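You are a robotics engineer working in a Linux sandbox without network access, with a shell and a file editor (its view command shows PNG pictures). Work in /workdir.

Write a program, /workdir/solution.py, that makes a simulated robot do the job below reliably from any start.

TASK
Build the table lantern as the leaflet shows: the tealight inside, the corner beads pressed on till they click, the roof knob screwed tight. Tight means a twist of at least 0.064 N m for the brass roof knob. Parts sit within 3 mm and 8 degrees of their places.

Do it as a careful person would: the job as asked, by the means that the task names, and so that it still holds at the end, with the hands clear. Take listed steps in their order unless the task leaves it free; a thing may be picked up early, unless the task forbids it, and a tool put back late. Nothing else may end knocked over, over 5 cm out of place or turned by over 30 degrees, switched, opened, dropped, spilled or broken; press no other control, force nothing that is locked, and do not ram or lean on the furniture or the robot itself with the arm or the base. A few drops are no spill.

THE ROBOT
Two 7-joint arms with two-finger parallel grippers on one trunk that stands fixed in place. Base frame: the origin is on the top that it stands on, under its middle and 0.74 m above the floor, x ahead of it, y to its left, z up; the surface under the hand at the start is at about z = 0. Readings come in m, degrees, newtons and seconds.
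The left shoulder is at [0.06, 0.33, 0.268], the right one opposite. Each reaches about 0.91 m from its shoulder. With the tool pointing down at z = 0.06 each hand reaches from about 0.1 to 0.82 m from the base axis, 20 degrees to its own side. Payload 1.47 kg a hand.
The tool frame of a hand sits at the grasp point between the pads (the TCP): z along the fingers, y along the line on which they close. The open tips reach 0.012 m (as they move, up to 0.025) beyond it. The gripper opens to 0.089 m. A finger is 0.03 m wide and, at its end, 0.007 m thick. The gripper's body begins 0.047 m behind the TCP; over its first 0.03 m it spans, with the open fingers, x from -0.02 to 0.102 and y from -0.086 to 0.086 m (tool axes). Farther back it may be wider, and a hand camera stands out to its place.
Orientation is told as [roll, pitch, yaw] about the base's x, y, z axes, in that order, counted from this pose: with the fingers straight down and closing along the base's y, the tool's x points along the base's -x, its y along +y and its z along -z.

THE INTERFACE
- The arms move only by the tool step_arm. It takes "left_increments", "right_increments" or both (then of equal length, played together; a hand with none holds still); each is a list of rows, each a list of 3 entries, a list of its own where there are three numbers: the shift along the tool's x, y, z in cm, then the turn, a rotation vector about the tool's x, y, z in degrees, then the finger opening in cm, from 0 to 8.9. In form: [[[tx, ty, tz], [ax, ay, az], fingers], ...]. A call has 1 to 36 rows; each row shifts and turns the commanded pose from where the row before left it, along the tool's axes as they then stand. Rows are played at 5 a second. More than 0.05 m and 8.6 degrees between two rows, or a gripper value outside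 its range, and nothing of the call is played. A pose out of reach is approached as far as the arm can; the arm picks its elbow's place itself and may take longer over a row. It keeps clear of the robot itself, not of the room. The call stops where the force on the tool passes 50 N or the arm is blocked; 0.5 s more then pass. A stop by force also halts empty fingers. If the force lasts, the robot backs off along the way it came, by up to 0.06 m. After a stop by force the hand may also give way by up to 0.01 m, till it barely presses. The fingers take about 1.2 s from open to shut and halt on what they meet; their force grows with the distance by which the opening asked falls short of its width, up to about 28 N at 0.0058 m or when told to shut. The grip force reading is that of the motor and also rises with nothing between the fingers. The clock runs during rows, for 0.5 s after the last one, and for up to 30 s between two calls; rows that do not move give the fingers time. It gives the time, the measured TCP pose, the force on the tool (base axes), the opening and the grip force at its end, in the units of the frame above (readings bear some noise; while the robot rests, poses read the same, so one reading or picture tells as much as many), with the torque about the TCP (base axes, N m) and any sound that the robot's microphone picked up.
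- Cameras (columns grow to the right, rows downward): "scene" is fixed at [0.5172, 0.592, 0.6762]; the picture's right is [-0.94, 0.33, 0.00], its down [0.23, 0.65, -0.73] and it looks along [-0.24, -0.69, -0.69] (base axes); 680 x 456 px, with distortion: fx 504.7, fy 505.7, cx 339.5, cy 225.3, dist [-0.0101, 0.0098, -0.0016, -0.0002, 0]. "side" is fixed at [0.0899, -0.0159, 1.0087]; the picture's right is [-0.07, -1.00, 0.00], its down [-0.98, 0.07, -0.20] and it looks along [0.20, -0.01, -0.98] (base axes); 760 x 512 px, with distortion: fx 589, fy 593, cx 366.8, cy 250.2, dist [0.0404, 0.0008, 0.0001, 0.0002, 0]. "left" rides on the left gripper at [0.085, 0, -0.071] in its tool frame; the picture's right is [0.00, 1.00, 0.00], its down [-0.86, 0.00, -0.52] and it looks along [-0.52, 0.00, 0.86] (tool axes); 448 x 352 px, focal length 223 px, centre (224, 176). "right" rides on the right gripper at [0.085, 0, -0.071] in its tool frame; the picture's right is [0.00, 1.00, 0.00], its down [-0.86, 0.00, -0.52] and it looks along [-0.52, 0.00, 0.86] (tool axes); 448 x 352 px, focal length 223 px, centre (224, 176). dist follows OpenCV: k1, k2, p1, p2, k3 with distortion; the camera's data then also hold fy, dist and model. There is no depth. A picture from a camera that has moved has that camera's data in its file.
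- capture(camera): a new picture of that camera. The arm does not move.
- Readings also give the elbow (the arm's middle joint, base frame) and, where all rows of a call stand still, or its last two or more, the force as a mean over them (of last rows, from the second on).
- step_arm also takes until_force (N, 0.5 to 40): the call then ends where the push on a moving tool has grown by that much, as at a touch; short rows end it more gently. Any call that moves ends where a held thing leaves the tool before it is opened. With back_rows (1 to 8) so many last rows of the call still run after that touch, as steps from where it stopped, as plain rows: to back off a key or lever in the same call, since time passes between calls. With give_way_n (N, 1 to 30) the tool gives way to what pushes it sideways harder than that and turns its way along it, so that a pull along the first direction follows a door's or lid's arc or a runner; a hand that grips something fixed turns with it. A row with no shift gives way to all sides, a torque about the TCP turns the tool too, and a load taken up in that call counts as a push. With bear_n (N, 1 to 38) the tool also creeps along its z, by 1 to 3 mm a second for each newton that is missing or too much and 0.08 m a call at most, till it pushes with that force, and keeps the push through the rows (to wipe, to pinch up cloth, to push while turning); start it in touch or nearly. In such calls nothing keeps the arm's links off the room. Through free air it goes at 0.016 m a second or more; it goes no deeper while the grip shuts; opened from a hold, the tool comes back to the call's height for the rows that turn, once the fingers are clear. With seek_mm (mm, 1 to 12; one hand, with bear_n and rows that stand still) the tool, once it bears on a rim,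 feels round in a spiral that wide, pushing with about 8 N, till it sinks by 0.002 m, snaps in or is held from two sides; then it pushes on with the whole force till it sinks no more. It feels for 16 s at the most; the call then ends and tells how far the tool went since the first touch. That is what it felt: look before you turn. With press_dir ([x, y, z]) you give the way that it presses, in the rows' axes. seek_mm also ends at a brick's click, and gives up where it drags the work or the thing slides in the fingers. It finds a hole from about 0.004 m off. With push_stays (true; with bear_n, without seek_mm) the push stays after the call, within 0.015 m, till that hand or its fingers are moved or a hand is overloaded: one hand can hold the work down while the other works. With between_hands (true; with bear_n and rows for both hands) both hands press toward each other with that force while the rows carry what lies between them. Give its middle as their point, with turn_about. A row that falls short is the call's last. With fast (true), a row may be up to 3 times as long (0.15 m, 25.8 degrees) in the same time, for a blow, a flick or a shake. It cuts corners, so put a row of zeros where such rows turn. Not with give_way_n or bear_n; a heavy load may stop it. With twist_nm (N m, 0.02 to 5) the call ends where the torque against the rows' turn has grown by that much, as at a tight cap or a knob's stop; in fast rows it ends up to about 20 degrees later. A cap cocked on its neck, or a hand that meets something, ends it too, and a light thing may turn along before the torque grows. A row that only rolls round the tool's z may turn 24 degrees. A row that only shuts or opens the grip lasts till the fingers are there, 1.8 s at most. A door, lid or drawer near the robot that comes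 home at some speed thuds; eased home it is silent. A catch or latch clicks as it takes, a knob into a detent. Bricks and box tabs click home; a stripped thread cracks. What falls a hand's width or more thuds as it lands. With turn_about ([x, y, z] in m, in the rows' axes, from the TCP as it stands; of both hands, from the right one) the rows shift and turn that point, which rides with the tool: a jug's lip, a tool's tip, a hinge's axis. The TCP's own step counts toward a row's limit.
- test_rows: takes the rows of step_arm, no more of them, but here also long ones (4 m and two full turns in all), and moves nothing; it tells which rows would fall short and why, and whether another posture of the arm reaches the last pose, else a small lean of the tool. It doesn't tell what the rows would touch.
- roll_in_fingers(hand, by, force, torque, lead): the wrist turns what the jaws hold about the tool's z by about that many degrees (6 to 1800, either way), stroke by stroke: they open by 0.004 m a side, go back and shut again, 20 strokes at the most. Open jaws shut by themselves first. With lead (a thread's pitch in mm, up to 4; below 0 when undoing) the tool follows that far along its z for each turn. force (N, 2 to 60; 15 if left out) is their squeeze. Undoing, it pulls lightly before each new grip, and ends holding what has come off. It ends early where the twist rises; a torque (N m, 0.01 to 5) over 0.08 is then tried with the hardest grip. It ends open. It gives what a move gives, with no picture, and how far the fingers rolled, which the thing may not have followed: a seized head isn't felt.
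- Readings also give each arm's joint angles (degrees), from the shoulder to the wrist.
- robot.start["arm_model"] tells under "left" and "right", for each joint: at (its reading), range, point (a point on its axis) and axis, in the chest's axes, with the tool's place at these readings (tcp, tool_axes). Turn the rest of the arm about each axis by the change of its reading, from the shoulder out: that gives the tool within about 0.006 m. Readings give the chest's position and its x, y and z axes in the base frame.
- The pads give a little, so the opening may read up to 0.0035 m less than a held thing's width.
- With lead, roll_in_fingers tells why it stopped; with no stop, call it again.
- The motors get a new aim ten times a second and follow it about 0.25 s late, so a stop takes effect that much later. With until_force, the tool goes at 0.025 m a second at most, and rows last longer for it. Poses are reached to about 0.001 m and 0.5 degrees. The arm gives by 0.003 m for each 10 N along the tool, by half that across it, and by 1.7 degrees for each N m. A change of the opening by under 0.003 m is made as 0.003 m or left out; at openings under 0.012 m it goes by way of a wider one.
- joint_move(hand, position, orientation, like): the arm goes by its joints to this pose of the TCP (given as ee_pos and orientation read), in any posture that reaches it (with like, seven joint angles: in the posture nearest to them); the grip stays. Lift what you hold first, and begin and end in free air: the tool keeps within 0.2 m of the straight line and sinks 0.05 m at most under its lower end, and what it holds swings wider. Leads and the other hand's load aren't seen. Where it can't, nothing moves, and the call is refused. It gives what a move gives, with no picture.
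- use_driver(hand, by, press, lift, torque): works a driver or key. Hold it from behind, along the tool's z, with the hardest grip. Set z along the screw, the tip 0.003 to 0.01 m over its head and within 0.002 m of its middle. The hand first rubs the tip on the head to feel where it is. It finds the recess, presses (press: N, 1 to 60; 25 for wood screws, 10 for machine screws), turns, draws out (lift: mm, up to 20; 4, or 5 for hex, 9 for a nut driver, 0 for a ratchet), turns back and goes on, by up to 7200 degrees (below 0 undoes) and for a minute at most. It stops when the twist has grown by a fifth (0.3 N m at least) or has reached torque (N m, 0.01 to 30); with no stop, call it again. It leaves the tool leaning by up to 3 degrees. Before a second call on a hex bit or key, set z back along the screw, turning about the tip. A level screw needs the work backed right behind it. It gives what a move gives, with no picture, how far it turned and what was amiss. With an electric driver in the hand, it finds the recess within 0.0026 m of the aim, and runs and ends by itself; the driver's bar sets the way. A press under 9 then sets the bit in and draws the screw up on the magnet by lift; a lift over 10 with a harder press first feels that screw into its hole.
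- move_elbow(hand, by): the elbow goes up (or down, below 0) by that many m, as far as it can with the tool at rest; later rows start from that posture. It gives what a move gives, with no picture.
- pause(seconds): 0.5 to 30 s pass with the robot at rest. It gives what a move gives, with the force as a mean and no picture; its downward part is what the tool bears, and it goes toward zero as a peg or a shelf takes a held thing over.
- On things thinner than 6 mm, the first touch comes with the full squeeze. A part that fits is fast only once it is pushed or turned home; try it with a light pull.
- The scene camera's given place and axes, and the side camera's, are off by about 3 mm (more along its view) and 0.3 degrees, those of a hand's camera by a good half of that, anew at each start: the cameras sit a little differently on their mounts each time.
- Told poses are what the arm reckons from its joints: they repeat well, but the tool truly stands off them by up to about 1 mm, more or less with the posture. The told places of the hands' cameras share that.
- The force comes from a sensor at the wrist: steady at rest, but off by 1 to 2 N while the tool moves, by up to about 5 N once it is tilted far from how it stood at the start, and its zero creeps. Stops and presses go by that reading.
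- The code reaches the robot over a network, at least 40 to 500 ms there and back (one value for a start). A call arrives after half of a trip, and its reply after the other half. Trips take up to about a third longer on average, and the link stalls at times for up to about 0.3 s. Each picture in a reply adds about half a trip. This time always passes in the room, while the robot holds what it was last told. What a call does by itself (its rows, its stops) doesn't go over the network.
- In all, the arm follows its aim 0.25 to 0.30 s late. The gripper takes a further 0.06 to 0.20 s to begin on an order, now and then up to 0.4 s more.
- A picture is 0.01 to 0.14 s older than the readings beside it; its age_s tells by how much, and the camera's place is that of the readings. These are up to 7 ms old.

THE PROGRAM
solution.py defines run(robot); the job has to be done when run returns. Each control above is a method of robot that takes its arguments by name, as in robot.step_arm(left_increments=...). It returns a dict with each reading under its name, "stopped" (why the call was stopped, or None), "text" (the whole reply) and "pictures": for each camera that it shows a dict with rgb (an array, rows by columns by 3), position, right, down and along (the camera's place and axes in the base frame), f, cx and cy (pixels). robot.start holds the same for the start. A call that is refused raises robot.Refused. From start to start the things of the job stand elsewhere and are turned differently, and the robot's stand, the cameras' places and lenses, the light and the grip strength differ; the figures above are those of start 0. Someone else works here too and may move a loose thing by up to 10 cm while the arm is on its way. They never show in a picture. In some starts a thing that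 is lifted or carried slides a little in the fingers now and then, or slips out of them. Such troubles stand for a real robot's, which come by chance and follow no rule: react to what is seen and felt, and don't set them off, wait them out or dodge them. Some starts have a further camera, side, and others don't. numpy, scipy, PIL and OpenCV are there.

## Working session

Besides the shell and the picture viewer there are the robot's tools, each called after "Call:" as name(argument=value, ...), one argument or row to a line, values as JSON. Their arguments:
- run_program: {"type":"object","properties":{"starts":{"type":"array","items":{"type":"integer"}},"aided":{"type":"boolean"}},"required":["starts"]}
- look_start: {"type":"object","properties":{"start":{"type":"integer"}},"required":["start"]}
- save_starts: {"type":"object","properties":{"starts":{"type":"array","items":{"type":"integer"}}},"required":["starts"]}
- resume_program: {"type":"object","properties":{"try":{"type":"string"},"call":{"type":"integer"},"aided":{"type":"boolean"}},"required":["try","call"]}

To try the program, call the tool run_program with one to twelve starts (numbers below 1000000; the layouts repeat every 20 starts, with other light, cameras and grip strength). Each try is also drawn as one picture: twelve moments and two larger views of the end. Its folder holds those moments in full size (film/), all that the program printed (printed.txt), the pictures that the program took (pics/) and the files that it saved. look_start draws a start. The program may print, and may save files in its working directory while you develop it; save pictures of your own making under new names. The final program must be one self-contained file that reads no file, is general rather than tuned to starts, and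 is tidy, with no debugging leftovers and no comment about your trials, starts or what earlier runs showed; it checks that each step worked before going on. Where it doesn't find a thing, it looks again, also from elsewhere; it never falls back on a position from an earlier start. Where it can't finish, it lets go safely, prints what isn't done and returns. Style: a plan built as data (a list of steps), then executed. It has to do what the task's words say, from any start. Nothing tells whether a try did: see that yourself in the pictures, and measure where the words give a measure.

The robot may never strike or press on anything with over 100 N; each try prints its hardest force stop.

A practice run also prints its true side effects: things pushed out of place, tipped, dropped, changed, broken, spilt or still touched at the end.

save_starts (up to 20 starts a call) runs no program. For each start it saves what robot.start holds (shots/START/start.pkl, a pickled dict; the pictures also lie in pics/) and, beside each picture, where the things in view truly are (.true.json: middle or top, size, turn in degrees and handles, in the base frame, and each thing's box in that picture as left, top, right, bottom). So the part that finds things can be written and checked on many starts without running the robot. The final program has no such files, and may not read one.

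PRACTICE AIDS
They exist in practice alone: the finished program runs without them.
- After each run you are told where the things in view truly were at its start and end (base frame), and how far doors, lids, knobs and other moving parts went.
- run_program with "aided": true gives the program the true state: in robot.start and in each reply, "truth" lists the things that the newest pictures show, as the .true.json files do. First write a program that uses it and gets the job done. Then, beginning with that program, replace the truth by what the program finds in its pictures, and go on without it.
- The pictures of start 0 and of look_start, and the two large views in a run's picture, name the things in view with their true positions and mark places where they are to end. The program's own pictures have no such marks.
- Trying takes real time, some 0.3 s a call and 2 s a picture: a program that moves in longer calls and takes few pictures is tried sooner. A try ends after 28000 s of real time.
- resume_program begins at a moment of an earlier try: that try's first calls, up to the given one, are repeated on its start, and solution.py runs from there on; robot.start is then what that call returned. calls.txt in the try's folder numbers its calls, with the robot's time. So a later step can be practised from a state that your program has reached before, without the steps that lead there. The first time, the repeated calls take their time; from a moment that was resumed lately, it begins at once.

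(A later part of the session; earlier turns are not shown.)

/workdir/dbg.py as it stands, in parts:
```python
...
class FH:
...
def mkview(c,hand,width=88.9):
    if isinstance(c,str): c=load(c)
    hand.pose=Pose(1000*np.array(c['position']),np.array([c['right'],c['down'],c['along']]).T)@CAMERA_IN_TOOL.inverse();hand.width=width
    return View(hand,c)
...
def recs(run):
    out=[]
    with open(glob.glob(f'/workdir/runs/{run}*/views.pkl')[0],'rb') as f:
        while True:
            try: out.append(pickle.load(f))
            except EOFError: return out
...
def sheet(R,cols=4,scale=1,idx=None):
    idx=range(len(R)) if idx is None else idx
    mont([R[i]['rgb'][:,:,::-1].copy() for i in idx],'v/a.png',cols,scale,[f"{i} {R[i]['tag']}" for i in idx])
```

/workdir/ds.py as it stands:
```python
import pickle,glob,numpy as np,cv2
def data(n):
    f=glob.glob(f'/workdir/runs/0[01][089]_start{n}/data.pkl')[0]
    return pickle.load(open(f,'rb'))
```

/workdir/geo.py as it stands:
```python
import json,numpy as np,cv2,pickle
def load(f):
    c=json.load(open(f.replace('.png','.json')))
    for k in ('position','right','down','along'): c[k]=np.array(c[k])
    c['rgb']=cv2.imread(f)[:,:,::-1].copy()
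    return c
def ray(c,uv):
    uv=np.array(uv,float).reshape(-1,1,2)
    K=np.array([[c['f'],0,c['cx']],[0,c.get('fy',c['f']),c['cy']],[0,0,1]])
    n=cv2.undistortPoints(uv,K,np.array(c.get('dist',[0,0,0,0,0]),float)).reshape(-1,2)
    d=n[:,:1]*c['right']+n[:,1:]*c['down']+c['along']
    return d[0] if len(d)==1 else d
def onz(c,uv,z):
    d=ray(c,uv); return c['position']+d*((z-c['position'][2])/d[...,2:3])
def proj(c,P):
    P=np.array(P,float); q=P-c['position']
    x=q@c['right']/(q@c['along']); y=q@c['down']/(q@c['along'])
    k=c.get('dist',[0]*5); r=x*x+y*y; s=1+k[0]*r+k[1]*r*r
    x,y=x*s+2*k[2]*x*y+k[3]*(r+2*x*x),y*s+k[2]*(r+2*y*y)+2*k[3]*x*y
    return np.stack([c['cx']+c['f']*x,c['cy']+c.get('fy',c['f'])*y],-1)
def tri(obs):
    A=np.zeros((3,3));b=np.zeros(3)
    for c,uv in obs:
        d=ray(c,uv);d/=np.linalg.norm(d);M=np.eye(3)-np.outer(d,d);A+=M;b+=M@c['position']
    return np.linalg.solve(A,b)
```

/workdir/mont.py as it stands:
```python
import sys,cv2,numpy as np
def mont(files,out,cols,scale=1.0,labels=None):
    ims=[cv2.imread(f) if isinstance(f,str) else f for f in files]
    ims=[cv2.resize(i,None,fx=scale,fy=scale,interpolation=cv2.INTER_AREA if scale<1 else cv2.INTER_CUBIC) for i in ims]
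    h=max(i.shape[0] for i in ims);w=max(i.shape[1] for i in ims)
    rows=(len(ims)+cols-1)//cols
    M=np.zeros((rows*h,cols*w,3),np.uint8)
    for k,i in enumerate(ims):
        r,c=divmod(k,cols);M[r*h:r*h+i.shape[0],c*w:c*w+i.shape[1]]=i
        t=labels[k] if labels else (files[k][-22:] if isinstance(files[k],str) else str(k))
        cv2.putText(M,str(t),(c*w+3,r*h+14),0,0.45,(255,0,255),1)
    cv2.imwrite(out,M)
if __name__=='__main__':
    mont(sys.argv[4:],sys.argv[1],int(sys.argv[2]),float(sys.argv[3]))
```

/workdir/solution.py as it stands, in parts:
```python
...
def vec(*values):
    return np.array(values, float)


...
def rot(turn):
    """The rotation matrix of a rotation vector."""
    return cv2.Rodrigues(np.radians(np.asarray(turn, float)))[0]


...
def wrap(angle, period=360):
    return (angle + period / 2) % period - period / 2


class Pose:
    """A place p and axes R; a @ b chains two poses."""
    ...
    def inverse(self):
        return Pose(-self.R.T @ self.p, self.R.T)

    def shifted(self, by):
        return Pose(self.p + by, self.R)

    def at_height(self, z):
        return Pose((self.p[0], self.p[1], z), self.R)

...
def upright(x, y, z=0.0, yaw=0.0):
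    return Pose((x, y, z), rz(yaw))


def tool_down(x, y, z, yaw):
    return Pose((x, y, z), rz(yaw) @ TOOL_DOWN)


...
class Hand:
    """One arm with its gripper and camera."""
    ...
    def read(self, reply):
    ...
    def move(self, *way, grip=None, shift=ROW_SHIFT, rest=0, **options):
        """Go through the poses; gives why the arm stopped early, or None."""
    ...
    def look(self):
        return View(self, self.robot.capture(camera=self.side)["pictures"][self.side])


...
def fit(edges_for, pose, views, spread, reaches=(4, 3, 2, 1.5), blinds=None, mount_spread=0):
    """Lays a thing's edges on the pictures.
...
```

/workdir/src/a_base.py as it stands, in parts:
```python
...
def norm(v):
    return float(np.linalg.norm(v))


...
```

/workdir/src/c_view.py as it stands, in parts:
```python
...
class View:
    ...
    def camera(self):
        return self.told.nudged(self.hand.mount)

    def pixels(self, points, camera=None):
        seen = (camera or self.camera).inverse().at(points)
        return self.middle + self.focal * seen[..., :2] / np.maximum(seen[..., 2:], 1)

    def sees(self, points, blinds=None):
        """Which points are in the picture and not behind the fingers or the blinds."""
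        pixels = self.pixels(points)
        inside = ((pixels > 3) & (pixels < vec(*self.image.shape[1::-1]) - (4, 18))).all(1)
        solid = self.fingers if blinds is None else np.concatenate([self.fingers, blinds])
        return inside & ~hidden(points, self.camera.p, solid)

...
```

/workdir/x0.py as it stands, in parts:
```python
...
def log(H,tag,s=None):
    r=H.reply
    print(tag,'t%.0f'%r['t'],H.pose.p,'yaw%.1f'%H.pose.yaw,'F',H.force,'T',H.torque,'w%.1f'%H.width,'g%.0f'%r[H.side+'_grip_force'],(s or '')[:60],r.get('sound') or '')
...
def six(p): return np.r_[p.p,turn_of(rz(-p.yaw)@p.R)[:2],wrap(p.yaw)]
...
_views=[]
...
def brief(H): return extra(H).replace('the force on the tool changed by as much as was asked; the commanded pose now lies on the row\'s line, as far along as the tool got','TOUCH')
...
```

```bash
cd /workdir
tail -1 runs/017_start0/calls.txt; cat > e13.py <<'EOF'
def run(robot):
    L,R=Hand(robot,'left'),Hand(robot,'right');R.mount=vec(0.45,0.15,0.08,-0.04,0.04,0.02);L.mount=vec(-0.7,1.7,-2.1,-0.11,0.05,0.03)
    roof,q=fit(roof_edges,upright(324,28,116,4),[R.look('roof')],(3,3,.3,0,0,3),(6,4,3,2,1.5));print(six(roof),q)
    xy=vec(254,-363.7);yaw=170
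    for k in range(3):
        R.move(R.aim.at_height(230),tool_down(*xy,230,yaw),tool_down(*xy,100,yaw),grip=34);s=R.move(tool_down(*xy,50,yaw),until_force=4);v=R.look('knob');log(R,'hover',s)
        b,q=fit(knob_edges,upright(*xy),[v],(2,2,.1,0,0,0),(5,3,2,1.5));print(b.p,q,bool(s))
        break
    if s or q<.6:return
    s=R.move(tool_down(b.p[0],b.p[1],27,yaw),until_force=4);log(R,'at',s);print(R.joints,R.elbow,six(R.pose))
    R.move(grip=0);log(R,'shut');off=R.pose.inverse()@upright(b.p[0],b.p[1],0,0)
    R.move(tool_down(*xy,240,yaw));v=R.look('up');print(R.joints,R.elbow)
    p,q=fit(knob_edges,v.tool@off,[v],(2,2,2,0,0,0),(6,4,3,2,1.5));print('inhand',six((v.tool@off).inverse()@p),q)
    def at(z,dx=0,a=0): return upright(roof.p[0]+dx,roof.p[1],z,-170+a)@off.inverse()
    def rel(): return (R.pose@off).p-[roof.p[0],roof.p[1],0]
    R.move(at(215),at(180));R.look('over');print(R.joints)
    for d in (3,1.5,0):
        R.move(at(178,d));s=R.move(at(164,d),until_force=2.5,shift=4);print('touch',rel(),R.force,brief(R))
        if d:R.move(R.aim.shifted((0,0,7)))
    R.look('set')
    for k in range(3):
        s=R.move(R.aim@Pose((0,0,0),rot((0,0,-80))),bear_n=3);print('back' ,rel(),R.force,R.torque,brief(R),R.joints[6]) if 0 else 0
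        break
    print('back',rel(),R.force,R.torque,brief(R),R.joints[6])
    s=R.move(R.aim@Pose((0,0,0),rot((0,0,80))),bear_n=3);print('fwd',rel(),R.force,R.torque,brief(R),R.joints[6])
    R.look('turned')
EOF
cat src/[a-d]_*.py x0.py e13.py > solution.py
```

```text
271 392.1 s capture
```

Call:
resume_program(
  try="017_start0",
  call=271,
  aided=true,
)

```text
start 0: the program ran to its end; ended at 434 s after 22 calls; force stops 0; side effects: lantern knob is still touched; picture: runs/018_start0/film.png
truly, at the start (base frame, m): lantern base middle [0.319, 0.032, 0.066], turned -86.0 degrees; brass tealight dish middle [0.204, -0.095, 0.007], turned -164.0 degrees; tealight middle [0.352, -0.096, 0.009], turned 9.0 degrees; grooved post middle [0.478, 0.272, 0.062], turned 95.0 degrees; grooved post middle [0.483, 0.219, 0.062], turned -175.0 degrees; grooved post middle [0.487, 0.165, 0.062], turned 95.0 degrees; grooved post middle [0.492, 0.111, 0.062], turned -175.0 degrees; red window panel middle [0.494, -0.157, 0.052], turned -90.0 degrees; yellow window panel middle [0.414, -0.273, 0.052], turned -90.0 degrees; green window panel middle [0.494, -0.273, 0.052], turned -90.0 degrees; blue window panel middle [0.414, -0.157, 0.052], turned -90.0 degrees; square frame middle [0.31, 0.222, 0.019], turned -84.0 degrees; copper roof middle [0.226, -0.233, 0.029], turned 30.0 degrees; white corner bead middle [0.499, 0.033, 0.008], turned 75.0 degrees; white corner bead middle [0.447, -0.049, 0.008], turned -39.0 degrees; white corner bead middle [0.189, 0.039, 0.008], turned 111.0 degrees
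truly, at the end (base frame, m): lantern base middle [0.326, 0.028, 0.066], turned -86.0 degrees; brass tealight dish middle [0.204, -0.095, 0.007], turned -164.0 degrees; tealight middle [0.352, -0.096, 0.009], turned 9.0 degrees; grooved post middle [0.372, 0.082, 0.064], turned -175.0 degrees; grooved post middle [0.272, 0.074, 0.064], turned -86.0 degrees; grooved post middle [0.379, -0.018, 0.064], turned 94.0 degrees; grooved post middle [0.279, -0.025, 0.064], turned 3.0 degrees; red window panel middle [0.493, -0.157, 0.052], turned -90.0 degrees; yellow window panel middle [0.414, -0.273, 0.052], turned -90.0 degrees; green window panel middle [0.494, -0.273, 0.052], turned -90.0 degrees; blue window panel middle [0.322, 0.078, 0.066], turned 4.0 degrees; square frame middle [0.325, 0.028, 0.119], turned -86.0 degrees; copper roof middle [0.325, 0.027, 0.145], turned 4.0 degrees; white corner bead middle [0.372, 0.081, 0.131], turned 72.0 degrees; white corner bead middle [0.447, -0.049, 0.008], turned -39.0 degrees; white corner bead middle [0.272, 0.074, 0.131], turned 116.0 degrees
[325.18  27.7  116.12   0.     0.     4.36] 0.8214285714285714
hover t400 [ 253.6 -363.4   50. ] yaw-190.2 F [-0.1  0.1 -0.1] T [-0.03 -0.02  0.01] w34.1 g0  
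[ 254.05 -364.04   -0.  ] 1.0 False
at t402 [ 253.9 -363.6   26.6] yaw-190.2 F [0.1 0.  0. ] T [-0.01  0.01  0.  ] w34.1 g0  
[34.7, -51.9, -72.3, 178.0, -70.9, 52.3, 42.5] [ -93.  -496.9  461.1] [ 253.9 -363.6   26.6   -0.  -179.8  169.8]
shut t403 [ 253.9 -363.6   26.5] yaw-190.2 F [0.1 0.  0. ] T [-0.01  0.01  0.  ] w19.7 g28  
[39.1, -73.5, -30.5, 156.3, -29.1, 93.8, 37.5] [-131.1 -519.9  395. ]
inhand [-0.19  0.63 -0.55  0.    0.    0.  ] 0.5
[146.7, -40.1, -79.3, 121.0, -41.2, 73.1, -94.5]
touch [  3.69   0.46 173.5 ] [ 0.2 -0.2  0.6] stopped in row 3 (right hand): TOUCH
touch [  1.59  -0.54 173.2 ] [ 0.3 -0.4  0.2] stopped in row 3 (right hand): TOUCH
touch [  0.49  -0.24 170.6 ] [0.5 0.4 0.3] stopped in row 4 (right hand): TOUCH
back [ -0.23  -0.1  171.1 ] [-0.1 -1.   3. ] [-0.01  0.05  0.01]  156.7
fwd [  0.58   0.26 171.6 ] [-0.6 -0.3  3.2] [-0.01 -0.01  0.  ]  -124.3
```

```bash
cd /workdir && tail -4 runs/018_start0/calls.txt; cat > e14.py <<'EOF'
def run(robot):
    R=Hand(robot,'right');R.mount=vec(0.45,0.15,0.08,-0.04,0.04,0.02);R.grip=0
    log(R,'start');print(R.joints,R.elbow)
    R.read(robot.move_elbow(hand='right',by=0.3));log(R,'elbow');print(R.joints,R.elbow,brief(R))
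    for k in range(6):
        R.read(robot.roll_in_fingers(hand='right',by=720,force=20,torque=0.08,lead=0.7));log(R,'roll');print(R.joints[6],brief(R));R.look('roll')
        if k==0:print(list(R.reply.keys())[-8:])
        if 'twist' in brief(R) or 'torque' in brief(R): break
EOF
cat src/[a-d]_*.py x0.py e14.py > solution.py
```

```text
290 418.7 s capture
291 426.1 s step_arm
292 433.6 s step_arm
293 433.6 s capture
```

Call:
resume_program(
  try="018_start0",
  call=293,
  aided=true,
)

```text
start 0: the program ran to its end; ended at 590 s after 9 calls; force stops 0; side effects: none; picture: runs/019_start0/film.png
truly, at the start (base frame, m): lantern base middle [0.319, 0.032, 0.066], turned -86.0 degrees; brass tealight dish middle [0.204, -0.095, 0.007], turned -164.0 degrees; tealight middle [0.352, -0.096, 0.009], turned 9.0 degrees; grooved post middle [0.478, 0.272, 0.062], turned 95.0 degrees; grooved post middle [0.483, 0.219, 0.062], turned -175.0 degrees; grooved post middle [0.487, 0.165, 0.062], turned 95.0 degrees; grooved post middle [0.492, 0.111, 0.062], turned -175.0 degrees; red window panel middle [0.494, -0.157, 0.052], turned -90.0 degrees; yellow window panel middle [0.414, -0.273, 0.052], turned -90.0 degrees; green window panel middle [0.494, -0.273, 0.052], turned -90.0 degrees; blue window panel middle [0.414, -0.157, 0.052], turned -90.0 degrees; square frame middle [0.31, 0.222, 0.019], turned -84.0 degrees; copper roof middle [0.226, -0.233, 0.029], turned 30.0 degrees; white corner bead middle [0.499, 0.033, 0.008], turned 75.0 degrees; white corner bead middle [0.447, -0.049, 0.008], turned -39.0 degrees; white corner bead middle [0.189, 0.039, 0.008], turned 111.0 degrees
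truly, at the end (base frame, m): lantern base middle [0.325, 0.027, 0.066], turned -89.0 degrees; brass tealight dish middle [0.204, -0.095, 0.007], turned -164.0 degrees; tealight middle [0.352, -0.096, 0.009], turned 9.0 degrees; grooved post middle [0.374, 0.078, 0.064], turned -178.0 degrees; grooved post middle [0.274, 0.076, 0.064], turned -89.0 degrees; grooved post middle [0.376, -0.022, 0.064], turned 91.0 degrees; grooved post middle [0.276, -0.024, 0.064], turned 0.0 degrees; red window panel middle [0.493, -0.157, 0.052], turned -90.0 degrees; yellow window panel middle [0.414, -0.273, 0.052], turned -90.0 degrees; green window panel middle [0.494, -0.273, 0.052], turned -90.0 degrees; blue window panel middle [0.324, 0.077, 0.066], turned 1.0 degrees; square frame middle [0.325, 0.027, 0.119], turned -88.0 degrees; copper roof middle [0.325, 0.027, 0.145], turned 2.0 degrees; white corner bead middle [0.374, 0.078, 0.131], turned 69.0 degrees; white corner bead middle [0.447, -0.049, 0.008], turned -39.0 degrees; white corner bead middle [0.274, 0.076, 0.131], turned 113.0 degrees
start t434 [325.9  27.2 198. ] yaw0.1 F [-0.6 -0.3  3.1] T [ 0.   -0.01  0.  ] w19.7 g28  
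[98.8, -3.6, -44.7, 124.9, -3.1, 57.8, -124.4] [  94. -306.  563.]
elbow t435 [326.   27.2 198. ] yaw0.1 F [-0.5 -0.3  3.3] T [ 0.   -0.01  0.  ] w19.7 g29  
[98.8, -3.6, -44.7, 124.9, -3.0, 57.8, -124.4] [  94. -306.  563.] 
roll t476 [325.2  27.6 196.4] yaw-180.9 F [ 0.3 -0.3  0. ] T [0.03 0.04 0.  ] w29.5 g0  
54.7 fingers rolled: 720.0 | strokes: 5
['right_joint angles', 'right_elbow', 'chest position', 'chest axes', 'fingers rolled', 'strokes', 'truth', 'pictures']
roll t526 [325.4  27.5 195.4] yaw-181.3 F [ 0.2 -0.3  0.4] T [0.03 0.02 0.  ] w30.5 g0  
55.1 fingers rolled: 720.0 | strokes: 6
roll t577 [324.8  27.5 196.3] yaw-181.2 F [ 0.2 -0.2  0. ] T [0.02 0.03 0.  ] w29.5 g0  
55.2 fingers rolled: 720.0 | strokes: 6
roll t589 [324.4  27.7 196.1] yaw-201.0 F [ 0.1 -0.2  0.2] T [0.02 0.   0.  ] w29.5 g0  
75.2 fingers rolled: 10.0 | strokes: 2 | stopped: the twist at the wrist rose to the torque asked for
```

```bash
cd /workdir
python3 -c "
exec(open('dbg.py').read())
R=recs('019');print([ (t) for t in R[-1]['truth'] if 'knob' in t['name']],len(R[-1]['truth']));R=recs('018')+R;print([ (t) for r in R for t in r['truth'] if 'knob' in t['name']]);sheet(R,4,1,[0,1,2,3,4,6,8,9])"; tail -5 runs/019_start0/calls.txt
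```

```text
[] 16
[]
298 526.1 s capture
299 576.9 s roll_in_fingers
300 577.0 s capture
301 589.4 s roll_in_fingers
302 589.5 s capture
```

View /workdir/v/a.png

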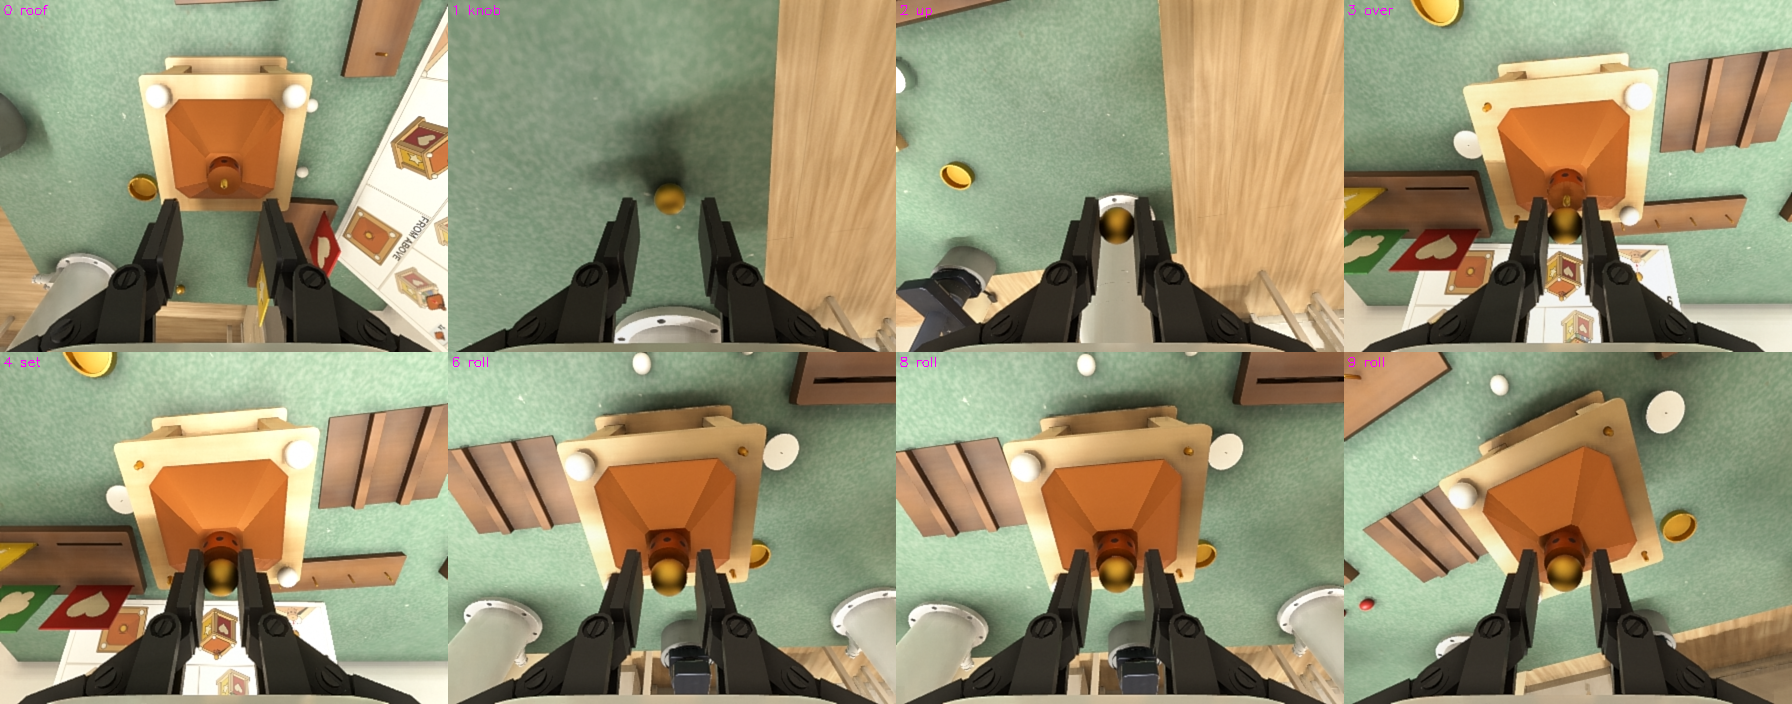

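```bash
cd /workdir && cat > e15.py <<'EOF'
def run(robot):
    R=Hand(robot,'right');R.mount=vec(0.45,0.15,0.08,-0.04,0.04,0.02)
    def st(tag):
        T=R.reply['right_ft_torque'];print(tag,'yaw %.1f z %.1f'%(wrap(R.pose.yaw),R.pose.p[2]),R.force,T,round(R.width,1),brief(R)[:90])
    def yaws():
        R.look();print('   ',[(t['name'][-5:],t['yaw']) for t in _views[-1]['truth'] if t['name'][-4:] in('base','roof')])
    for k in range(3):R.read(robot.pause(seconds=.5));st('zero')
    R.move(grip=0);st('shut');yaws()
    Z=[0,0,0]
    for k in range(12):
        R.read(robot.step_arm(right_increments=[[Z,[0,0,4],0],[Z,Z,0],[Z,Z,0]]));st('turn')
        if k%4==3:yaws()
    for k in range(10):
        R.read(robot.step_arm(right_increments=[[Z,Z,0]]*3+[[Z,[0,0,4],0],[Z,Z,0],[Z,Z,0]],bear_n=10));st('bear')
        if k%5==4:yaws()
EOF
cat src/[a-d]_*.py x0.py e15.py > solution.py
```

```text
(no output)
```

Call:
resume_program(
  try="019_start0",
  call=299,
  aided=true,
)

```text
start 0: the program ran to its end; ended at 615 s after 32 calls; force stops 0; side effects: lantern roof is still touched; lantern knob is still touched; picture: runs/020_start0/film.png
truly, at the start (base frame, m): lantern base middle [0.319, 0.032, 0.066], turned -86.0 degrees; brass tealight dish middle [0.204, -0.095, 0.007], turned -164.0 degrees; tealight middle [0.352, -0.096, 0.009], turned 9.0 degrees; grooved post middle [0.478, 0.272, 0.062], turned 95.0 degrees; grooved post middle [0.483, 0.219, 0.062], turned -175.0 degrees; grooved post middle [0.487, 0.165, 0.062], turned 95.0 degrees; grooved post middle [0.492, 0.111, 0.062], turned -175.0 degrees; red window panel middle [0.494, -0.157, 0.052], turned -90.0 degrees; yellow window panel middle [0.414, -0.273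, 0.052], turned -90.0 degrees; green window panel middle [0.494, -0.273, 0.052], turned -90.0 degrees; blue window panel middle [0.414, -0.157, 0.052], turned -90.0 degrees; square frame middle [0.31, 0.222, 0.019], turned -84.0 degrees; copper roof middle [0.226, -0.233, 0.029], turned 30.0 degrees; white corner bead middle [0.499, 0.033, 0.008], turned 75.0 degrees; white corner bead middle [0.447, -0.049, 0.008], turned -39.0 degrees; white corner bead middle [0.189, 0.039, 0.008], turned 111.0 degrees
truly, at the end (base frame, m): lantern base middle [0.325, 0.029, 0.066], turned -111.0 degrees; brass tealight dish middle [0.204, -0.095, 0.007], turned -164.0 degrees; tealight middle [0.352, -0.096, 0.009], turned 9.0 degrees; grooved post middle [0.39, 0.058, 0.064], turned 159.0 degrees; grooved post middle [0.296, 0.093, 0.064], turned -111.0 degrees; grooved post middle [0.355, -0.036, 0.064], turned 69.0 degrees; grooved post middle [0.261, 0.0, 0.064], turned -21.0 degrees; red window panel middle [0.493, -0.157, 0.052], turned -90.0 degrees; yellow window panel middle [0.414, -0.273, 0.052], turned -90.0 degrees; green window panel middle [0.494, -0.273, 0.052], turned -90.0 degrees; blue window panel middle [0.343, 0.076, 0.066], turned -20.0 degrees; square frame middle [0.325, 0.029, 0.119], turned -112.0 degrees; copper roof middle [0.325, 0.029, 0.145], turned -23.0 degrees; white corner bead middle [0.39, 0.057, 0.131], turned 47.0 degrees; white corner bead middle [0.447, -0.049, 0.008], turned -39.0 degrees; white corner bead middle [0.297, 0.093, 0.131], turned 91.0 degrees
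zero yaw 178.8 z 196.7 [ 0.1 -0.1  0.1] [0.0, 0.02, 0.0] 29.5 
zero yaw 178.8 z 196.7 [ 0.3 -0.2  0. ] [0.02, 0.03, 0.0] 29.5 
zero yaw 178.8 z 196.7 [ 0.2 -0.1  0.1] [0.01, 0.03, 0.0] 29.5 
shut yaw 178.8 z 196.7 [ 0.2 -0.1  0.2] [0.01, 0.02, -0.01] 19.7 
    [(' base', -86.0), (' roof', 3.0)]
turn yaw 175.0 z 196.7 [ 0.4 -0.2  0.4] [0.01, 0.02, 0.03] 19.7 
turn yaw 171.0 z 196.7 [ 0.8 -0.3  0.3] [0.01, 0.05, 0.03] 19.7 
turn yaw 167.3 z 196.7 [0.7 0.  0.4] [0.01, 0.05, 0.05] 19.7 
turn yaw 163.1 z 196.7 [0.8 0.1 0.2] [0.06, 0.06, 0.06] 19.7 
    [(' base', -87.0), (' roof', 2.0)]
turn yaw 159.0 z 196.6 [ 0.4 -0.4  0.4] [0.04, 0.03, 0.09] 19.7 
turn yaw 155.2 z 196.6 [ 0.1 -0.3  0.4] [0.01, 0.06, 0.09] 19.7 
turn yaw 151.0 z 196.6 [ 0.1 -0.5  0.3] [0.04, 0.03, 0.06] 19.7 
turn yaw 147.1 z 196.6 [ 0.1 -0.2  0. ] [0.01, 0.02, 0.08] 19.7 
    [(' base', -94.0), (' roof', -5.0)]
turn yaw 143.3 z 196.6 [ 0.6 -0.2  0.3] [-0.02, 0.06, 0.08] 19.7 
turn yaw 139.1 z 196.6 [ 0.6 -0.1  0.3] [0.0, 0.07, 0.09] 19.7 
turn yaw 135.0 z 196.6 [ 0.  -0.1  0.3] [0.0, 0.03, 0.09] 19.7 
turn yaw 131.3 z 196.6 [ 0.3 -0.1  0.4] [0.01, 0.07, 0.08] 19.7 
    [(' base', -106.0), (' roof', -17.0)]
bear yaw 127.3 z 195.7 [-1.1 -0.8 10. ] [0.02, 0.07, 0.13] 19.7 
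bear yaw 123.4 z 195.2 [-0.8 -0.8  9.8] [0.01, 0.07, 0.15] 19.7 
bear yaw 119.2 z 194.6 [-1.  -0.6  9.2] [0.02, 0.03, 0.14] 19.7 
bear yaw 115.0 z 194.0 [-0.5 -0.5  9.1] [-0.01, 0.08, 0.11] 19.9 
bear yaw 111.3 z 193.4 [-0.6 -0.5  9. ] [0.0, 0.06, 0.09] 19.7 
    [(' base', -107.0), (' roof', -18.0)]
bear yaw 107.3 z 193.0 [-1.1 -1.1  9.6] [-0.01, 0.06, 0.11] 19.7 
bear yaw 103.1 z 193.0 [-1.4 -1.8 11.7] [-0.02, 0.09, 0.11] 19.7 
bear yaw 99.2 z 193.0 [-0.7 -1.   9.8] [0.02, 0.06, 0.18] 19.7 
bear yaw 95.5 z 193.0 [-0.5 -0.8  9.6] [0.03, 0.08, 0.22] 19.2 
bear yaw 91.7 z 192.9 [-0.2 -0.6  9.5] [0.03, 0.09, 0.23] 19.7 
    [(' base', -111.0), (' roof', -23.0)]
```

```bash
cd /workdir
cat > t7.py <<'EOF'
exec(open('dbg.py').read())
from ds import data
import matplotlib
EOF
python3 -c "import matplotlib; print(matplotlib.__version__)"; cat > t7.py <<'EOF'
exec(open('dbg.py').read())
from ds import data
ims=[];lab=[]
for n in range(20,40):
    o,t=data(n);c=[c for a,s,c in o if a=='survey'][4 if n%2 else 1];ims.append(c['rgb'][:,:,::-1].copy());lab.append(n)
mont(ims,'v/a.png',5,.85,lab)
EOF
python3 t7.py
```

```text
Traceback (most recent call last):
  File "<string>", line 1, in <module>
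    import matplotlib; print(matplotlib.__version__)
    ^^^^^^^^^^^^^^^^^
ModuleNotFoundError: No module named 'matplotlib'
```

View /workdir/v/a.png

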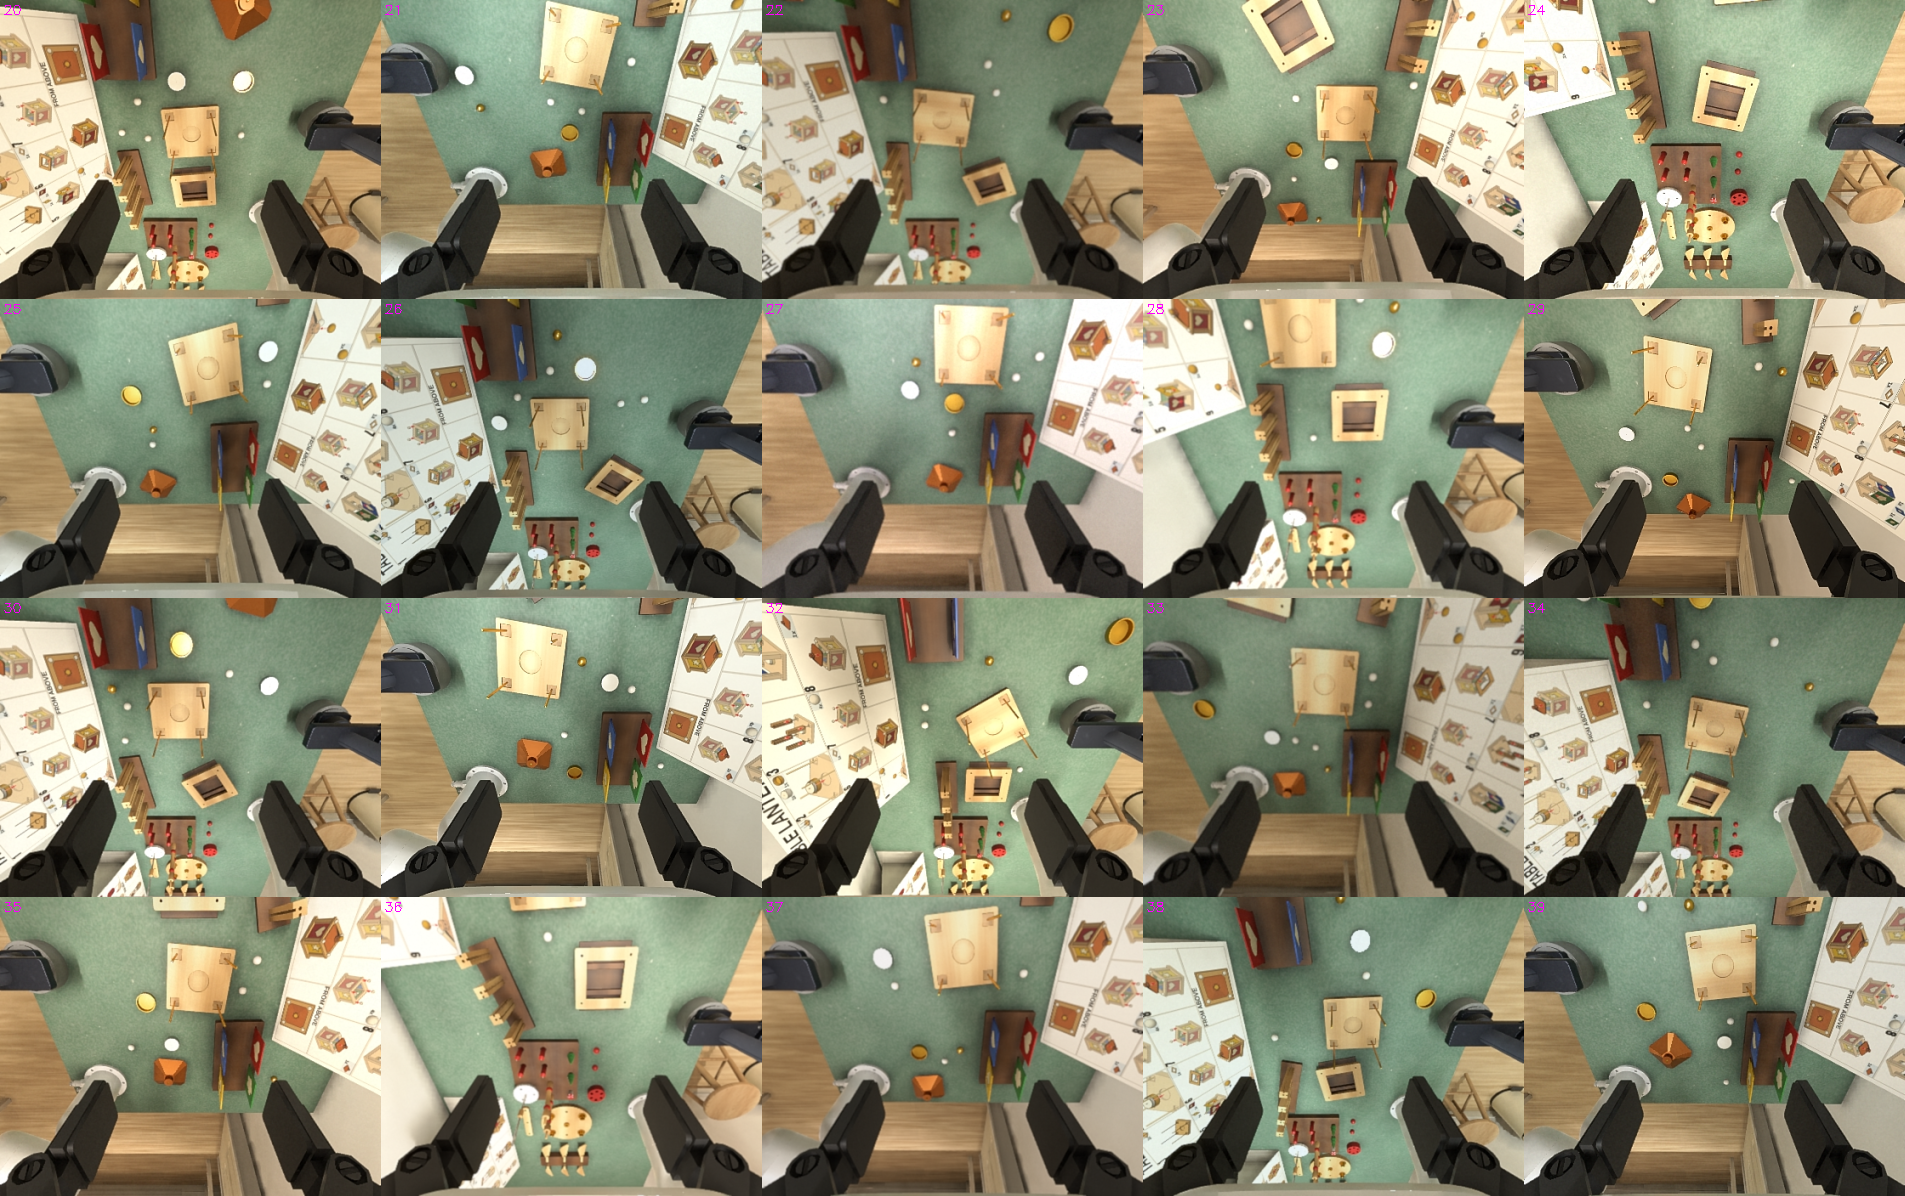

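```bash
cd /workdir && cat > t8.py <<'EOF'
exec(open('dbg.py').read())
from ds import data
import collections
S=collections.defaultdict(list);F=[]
for n in range(20,40):
    o,t=data(n)
    for tag,side,c in o:
        v=mkview(c,FH());im=v.image
        r,g,b=im.transpose(2,0,1);m=(g>1.08*r)&(g>1.02*b)&(g>50)&(g<1.7*r)
        if m.mean()<.03: continue
        felt=np.median(im[m],0);F.append(np.r_[felt/felt[1],felt[1]])
        bal=im*(vec(.76,1,.79)*140/felt)
        def add(name,P):
            P=np.array(P,float);P=P[v.sees(P)]
            if len(P) and (np.linalg.norm(P[:,:2]-v.camera.p[:2],axis=1)<.9*v.camera.p[2]).all():
                u=np.round(v.pixels(P)).astype(int);S[name]+=list(bal[u[:,1],u[:,0]])
        add('felt',[]) if 0 else S['felt'].extend(bal[m][::400])
        for x in t:
            p=upright(x['centre'][0]*1000,x['centre'][1]*1000,0,x['yaw']);nm=x['name']
            if 'base' in nm: add('base',p.at([[a,b,18] for a in(-35,0,35) for b in(-35,0,35)]))
            if 'frame' in nm: add('frame',p.at([[52,0,23],[-52,0,23],[0,52,23],[0,-52,23]]));add('dark',p.at([[0,0,8]]))
            if 'roof' in nm: add('roof',p.at([[30,0,20],[-30,0,20],[0,30,20],[0,-30,20]]))
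            if 'dish' in nm: add('dish',p.at([[0,0,8],[9,0,8],[-9,0,8]]))
            if nm=='tealight': add('tea',p.at([[9,0,17],[-9,0,17]]))
            if 'bead' in nm: add('bead',p.at([[0,0,7]]))
            if 'post' in nm: add('post',p.at([[5,5,60],[5,5,90],[-5,-5,105]]))
            if 'panel' in nm and abs(p.inverse().at(v.camera.p)[1])>100: add(nm.split()[0],p.at([[35,0,80],[-35,0,80]]))
F=np.array(F);print('felt raw',np.percentile(F,[0,5,50,95,100],axis=0))
for k,a in S.items():
    a=np.array(a,np.float32);h=cv2.cvtColor(a[None]/255,cv2.COLOR_RGB2HSV)[0];h[:,0]=(h[:,0]+30)%360-30
    q=np.percentile(h,[3,15,50,85,97],axis=0);print('%-7s'%k,len(a),'H',q[:,0].round(),'S',q[:,1].round(2),'V',(q[:,2]*255).round())
EOF
python3 t8.py
```

```text
felt raw [[  0.79   1.     0.75 118.  ]
 [  0.81   1.     0.78 131.45]
 [  0.86   1.     0.82 154.  ]
 [  0.9    1.     0.86 181.55]
 [  0.91   1.     0.88 195.  ]]
felt    24540 H [112. 122. 127. 131. 133.] S [0.21 0.22 0.24 0.26 0.27] V [ 89. 115. 140. 155. 168.]
base    647 H [42. 45. 50. 75. 97.] S [0.19 0.27 0.36 0.45 0.52] V [131. 169. 198. 217. 232.]
post    660 H [39. 41. 44. 58. 81.] S [0.27 0.34 0.49 0.57 0.71] V [ 82. 109. 137. 197. 215.]
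frame   215 H [ 45.  48.  71.  95. 116.] S [0.12 0.2  0.28 0.4  0.44] V [156. 175. 202. 219. 228.]
dark    64 H [34. 35. 38. 42. 45.] S [0.26 0.3  0.35 0.41 0.45] V [ 60.  86. 123. 137. 146.]
bead    196 H [ 81.  96. 132. 162. 177.] S [0.08 0.1  0.12 0.14 0.16] V [171. 200. 223. 239. 250.]
dish    194 H [ 42.  44.  52. 138. 172.] S [0.11 0.14 0.66 0.78 0.81] V [114. 142. 192. 229. 256.]
tea     133 H [ 89. 119. 152. 175. 187.] S [0.09 0.1  0.12 0.15 0.18] V [195. 206. 231. 245. 257.]
red     122 H [ 4.  6.  7.  8. 11.] S [0.73 0.8  0.83 0.86 0.88] V [ 81.  88.  99. 117. 127.]
roof    155 H [28. 29. 30. 31. 37.] S [0.58 0.71 0.75 0.79 0.82] V [ 93. 110. 127. 146. 184.]
green   47 H [101. 105. 109. 111. 114.] S [0.43 0.55 0.58 0.61 0.62] V [ 76.  89.  93. 100. 109.]
yellow  2 H [52. 52. 52. 52. 52.] S [0.87 0.87 0.88 0.88 0.88] V [144. 145. 147. 148. 149.]
blue    1 H [215. 215. 215. 215. 215.] S [0.65 0.65 0.65 0.65 0.65] V [111. 111. 111. 111. 111.]
```

```bash
cd /workdir && sed -i 's/vec(.76,1,.79)\*140/vec(.86,1,.82)*150/; s/\[1\])>100: add/[1])>60: add/; s/<.9\*v.camera.p\[2\]/<1.1*v.camera.p[2]/' t8.py && python3 t8.py | tail -n 14; cat > t9.py <<'EOF'
exec(open('dbg.py').read())
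from ds import data
ims=[]
for n in (20,24,32,36,33,29):
    o,t=data(n);acc=[];
    xs,ys=np.meshgrid(np.arange(760,-120,-2.),np.arange(500,-760,-2.),indexing='ij');P=np.stack([xs,ys,0*xs],-1).reshape(-1,3)
    best=np.full(len(P),9e9);out=np.zeros((len(P),3))
    for tag,side,c in o:
        if tag!='survey':continue
        v=mkview(c,FH());u=v.pixels(P);ok=(u>0).all(1)&(u[:,0]<447)&(u[:,1]<330)&((u[:,1]<208)|(abs(u[:,0]-224)<75))
        d=np.linalg.norm(P-v.camera.p,axis=1);k=ok&(d<best);best[k]=d[k];out[k]=v.image[u[k,1].astype(int),u[k,0].astype(int)]
    ims.append(out.reshape(*xs.shape,3)[:,:,::-1].astype(np.uint8))
mont(ims,'v/a.png',3,1)
EOF
python3 t9.py
```

```text
 [  0.91   1.     0.88 195.  ]]
felt    24540 H [ 91. 100. 106. 111. 115.] S [0.15 0.16 0.18 0.2  0.23] V [ 95. 124. 150. 167. 180.]
base    656 H [32. 33. 36. 49. 65.] S [0.17 0.29 0.41 0.49 0.56] V [159. 202. 236. 255. 267.]
post    780 H [31. 32. 34. 41. 56.] S [0.27 0.38 0.53 0.61 0.74] V [ 94. 134. 167. 232. 256.]
frame   271 H [33. 34. 42. 60. 66.] S [0.1  0.2  0.35 0.46 0.48] V [192. 209. 233. 252. 265.]
dark    71 H [23. 24. 26. 28. 29.] S [0.33 0.36 0.41 0.46 0.48] V [ 75. 109. 144. 165. 177.]
bead    227 H [ 18.  36.  48. 144. 220.] S [0.02 0.03 0.07 0.14 0.19] V [188. 216. 240. 259. 272.]
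dish    206 H [ 36.  37.  42.  64. 203.] S [0.02 0.07 0.69 0.8  0.84] V [130. 169. 225. 255. 277.]
tea     148 H [  9.  35.  58. 213. 231.] S [0.01 0.02 0.05 0.12 0.19] V [208. 225. 251. 266. 279.]
red     138 H [ 3.  5.  6.  7. 10.] S [0.7  0.8  0.84 0.87 0.89] V [ 98. 106. 121. 143. 159.]
blue    99 H [ 38. 219. 222. 225. 230.] S [0.23 0.36 0.46 0.56 0.62] V [ 75.  89. 106. 137. 188.]
roof    228 H [24. 24. 25. 26. 29.] S [0.55 0.71 0.77 0.8  0.84] V [110. 129. 153. 188. 237.]
yellow  65 H [40. 42. 45. 48. 58.] S [0.46 0.6  0.72 0.8  0.88] V [134. 157. 174. 203. 227.]
green   119 H [ 81.  97. 102. 105. 108.] S [0.37 0.5  0.55 0.6  0.64] V [ 70.  79.  95. 104. 116.]
```

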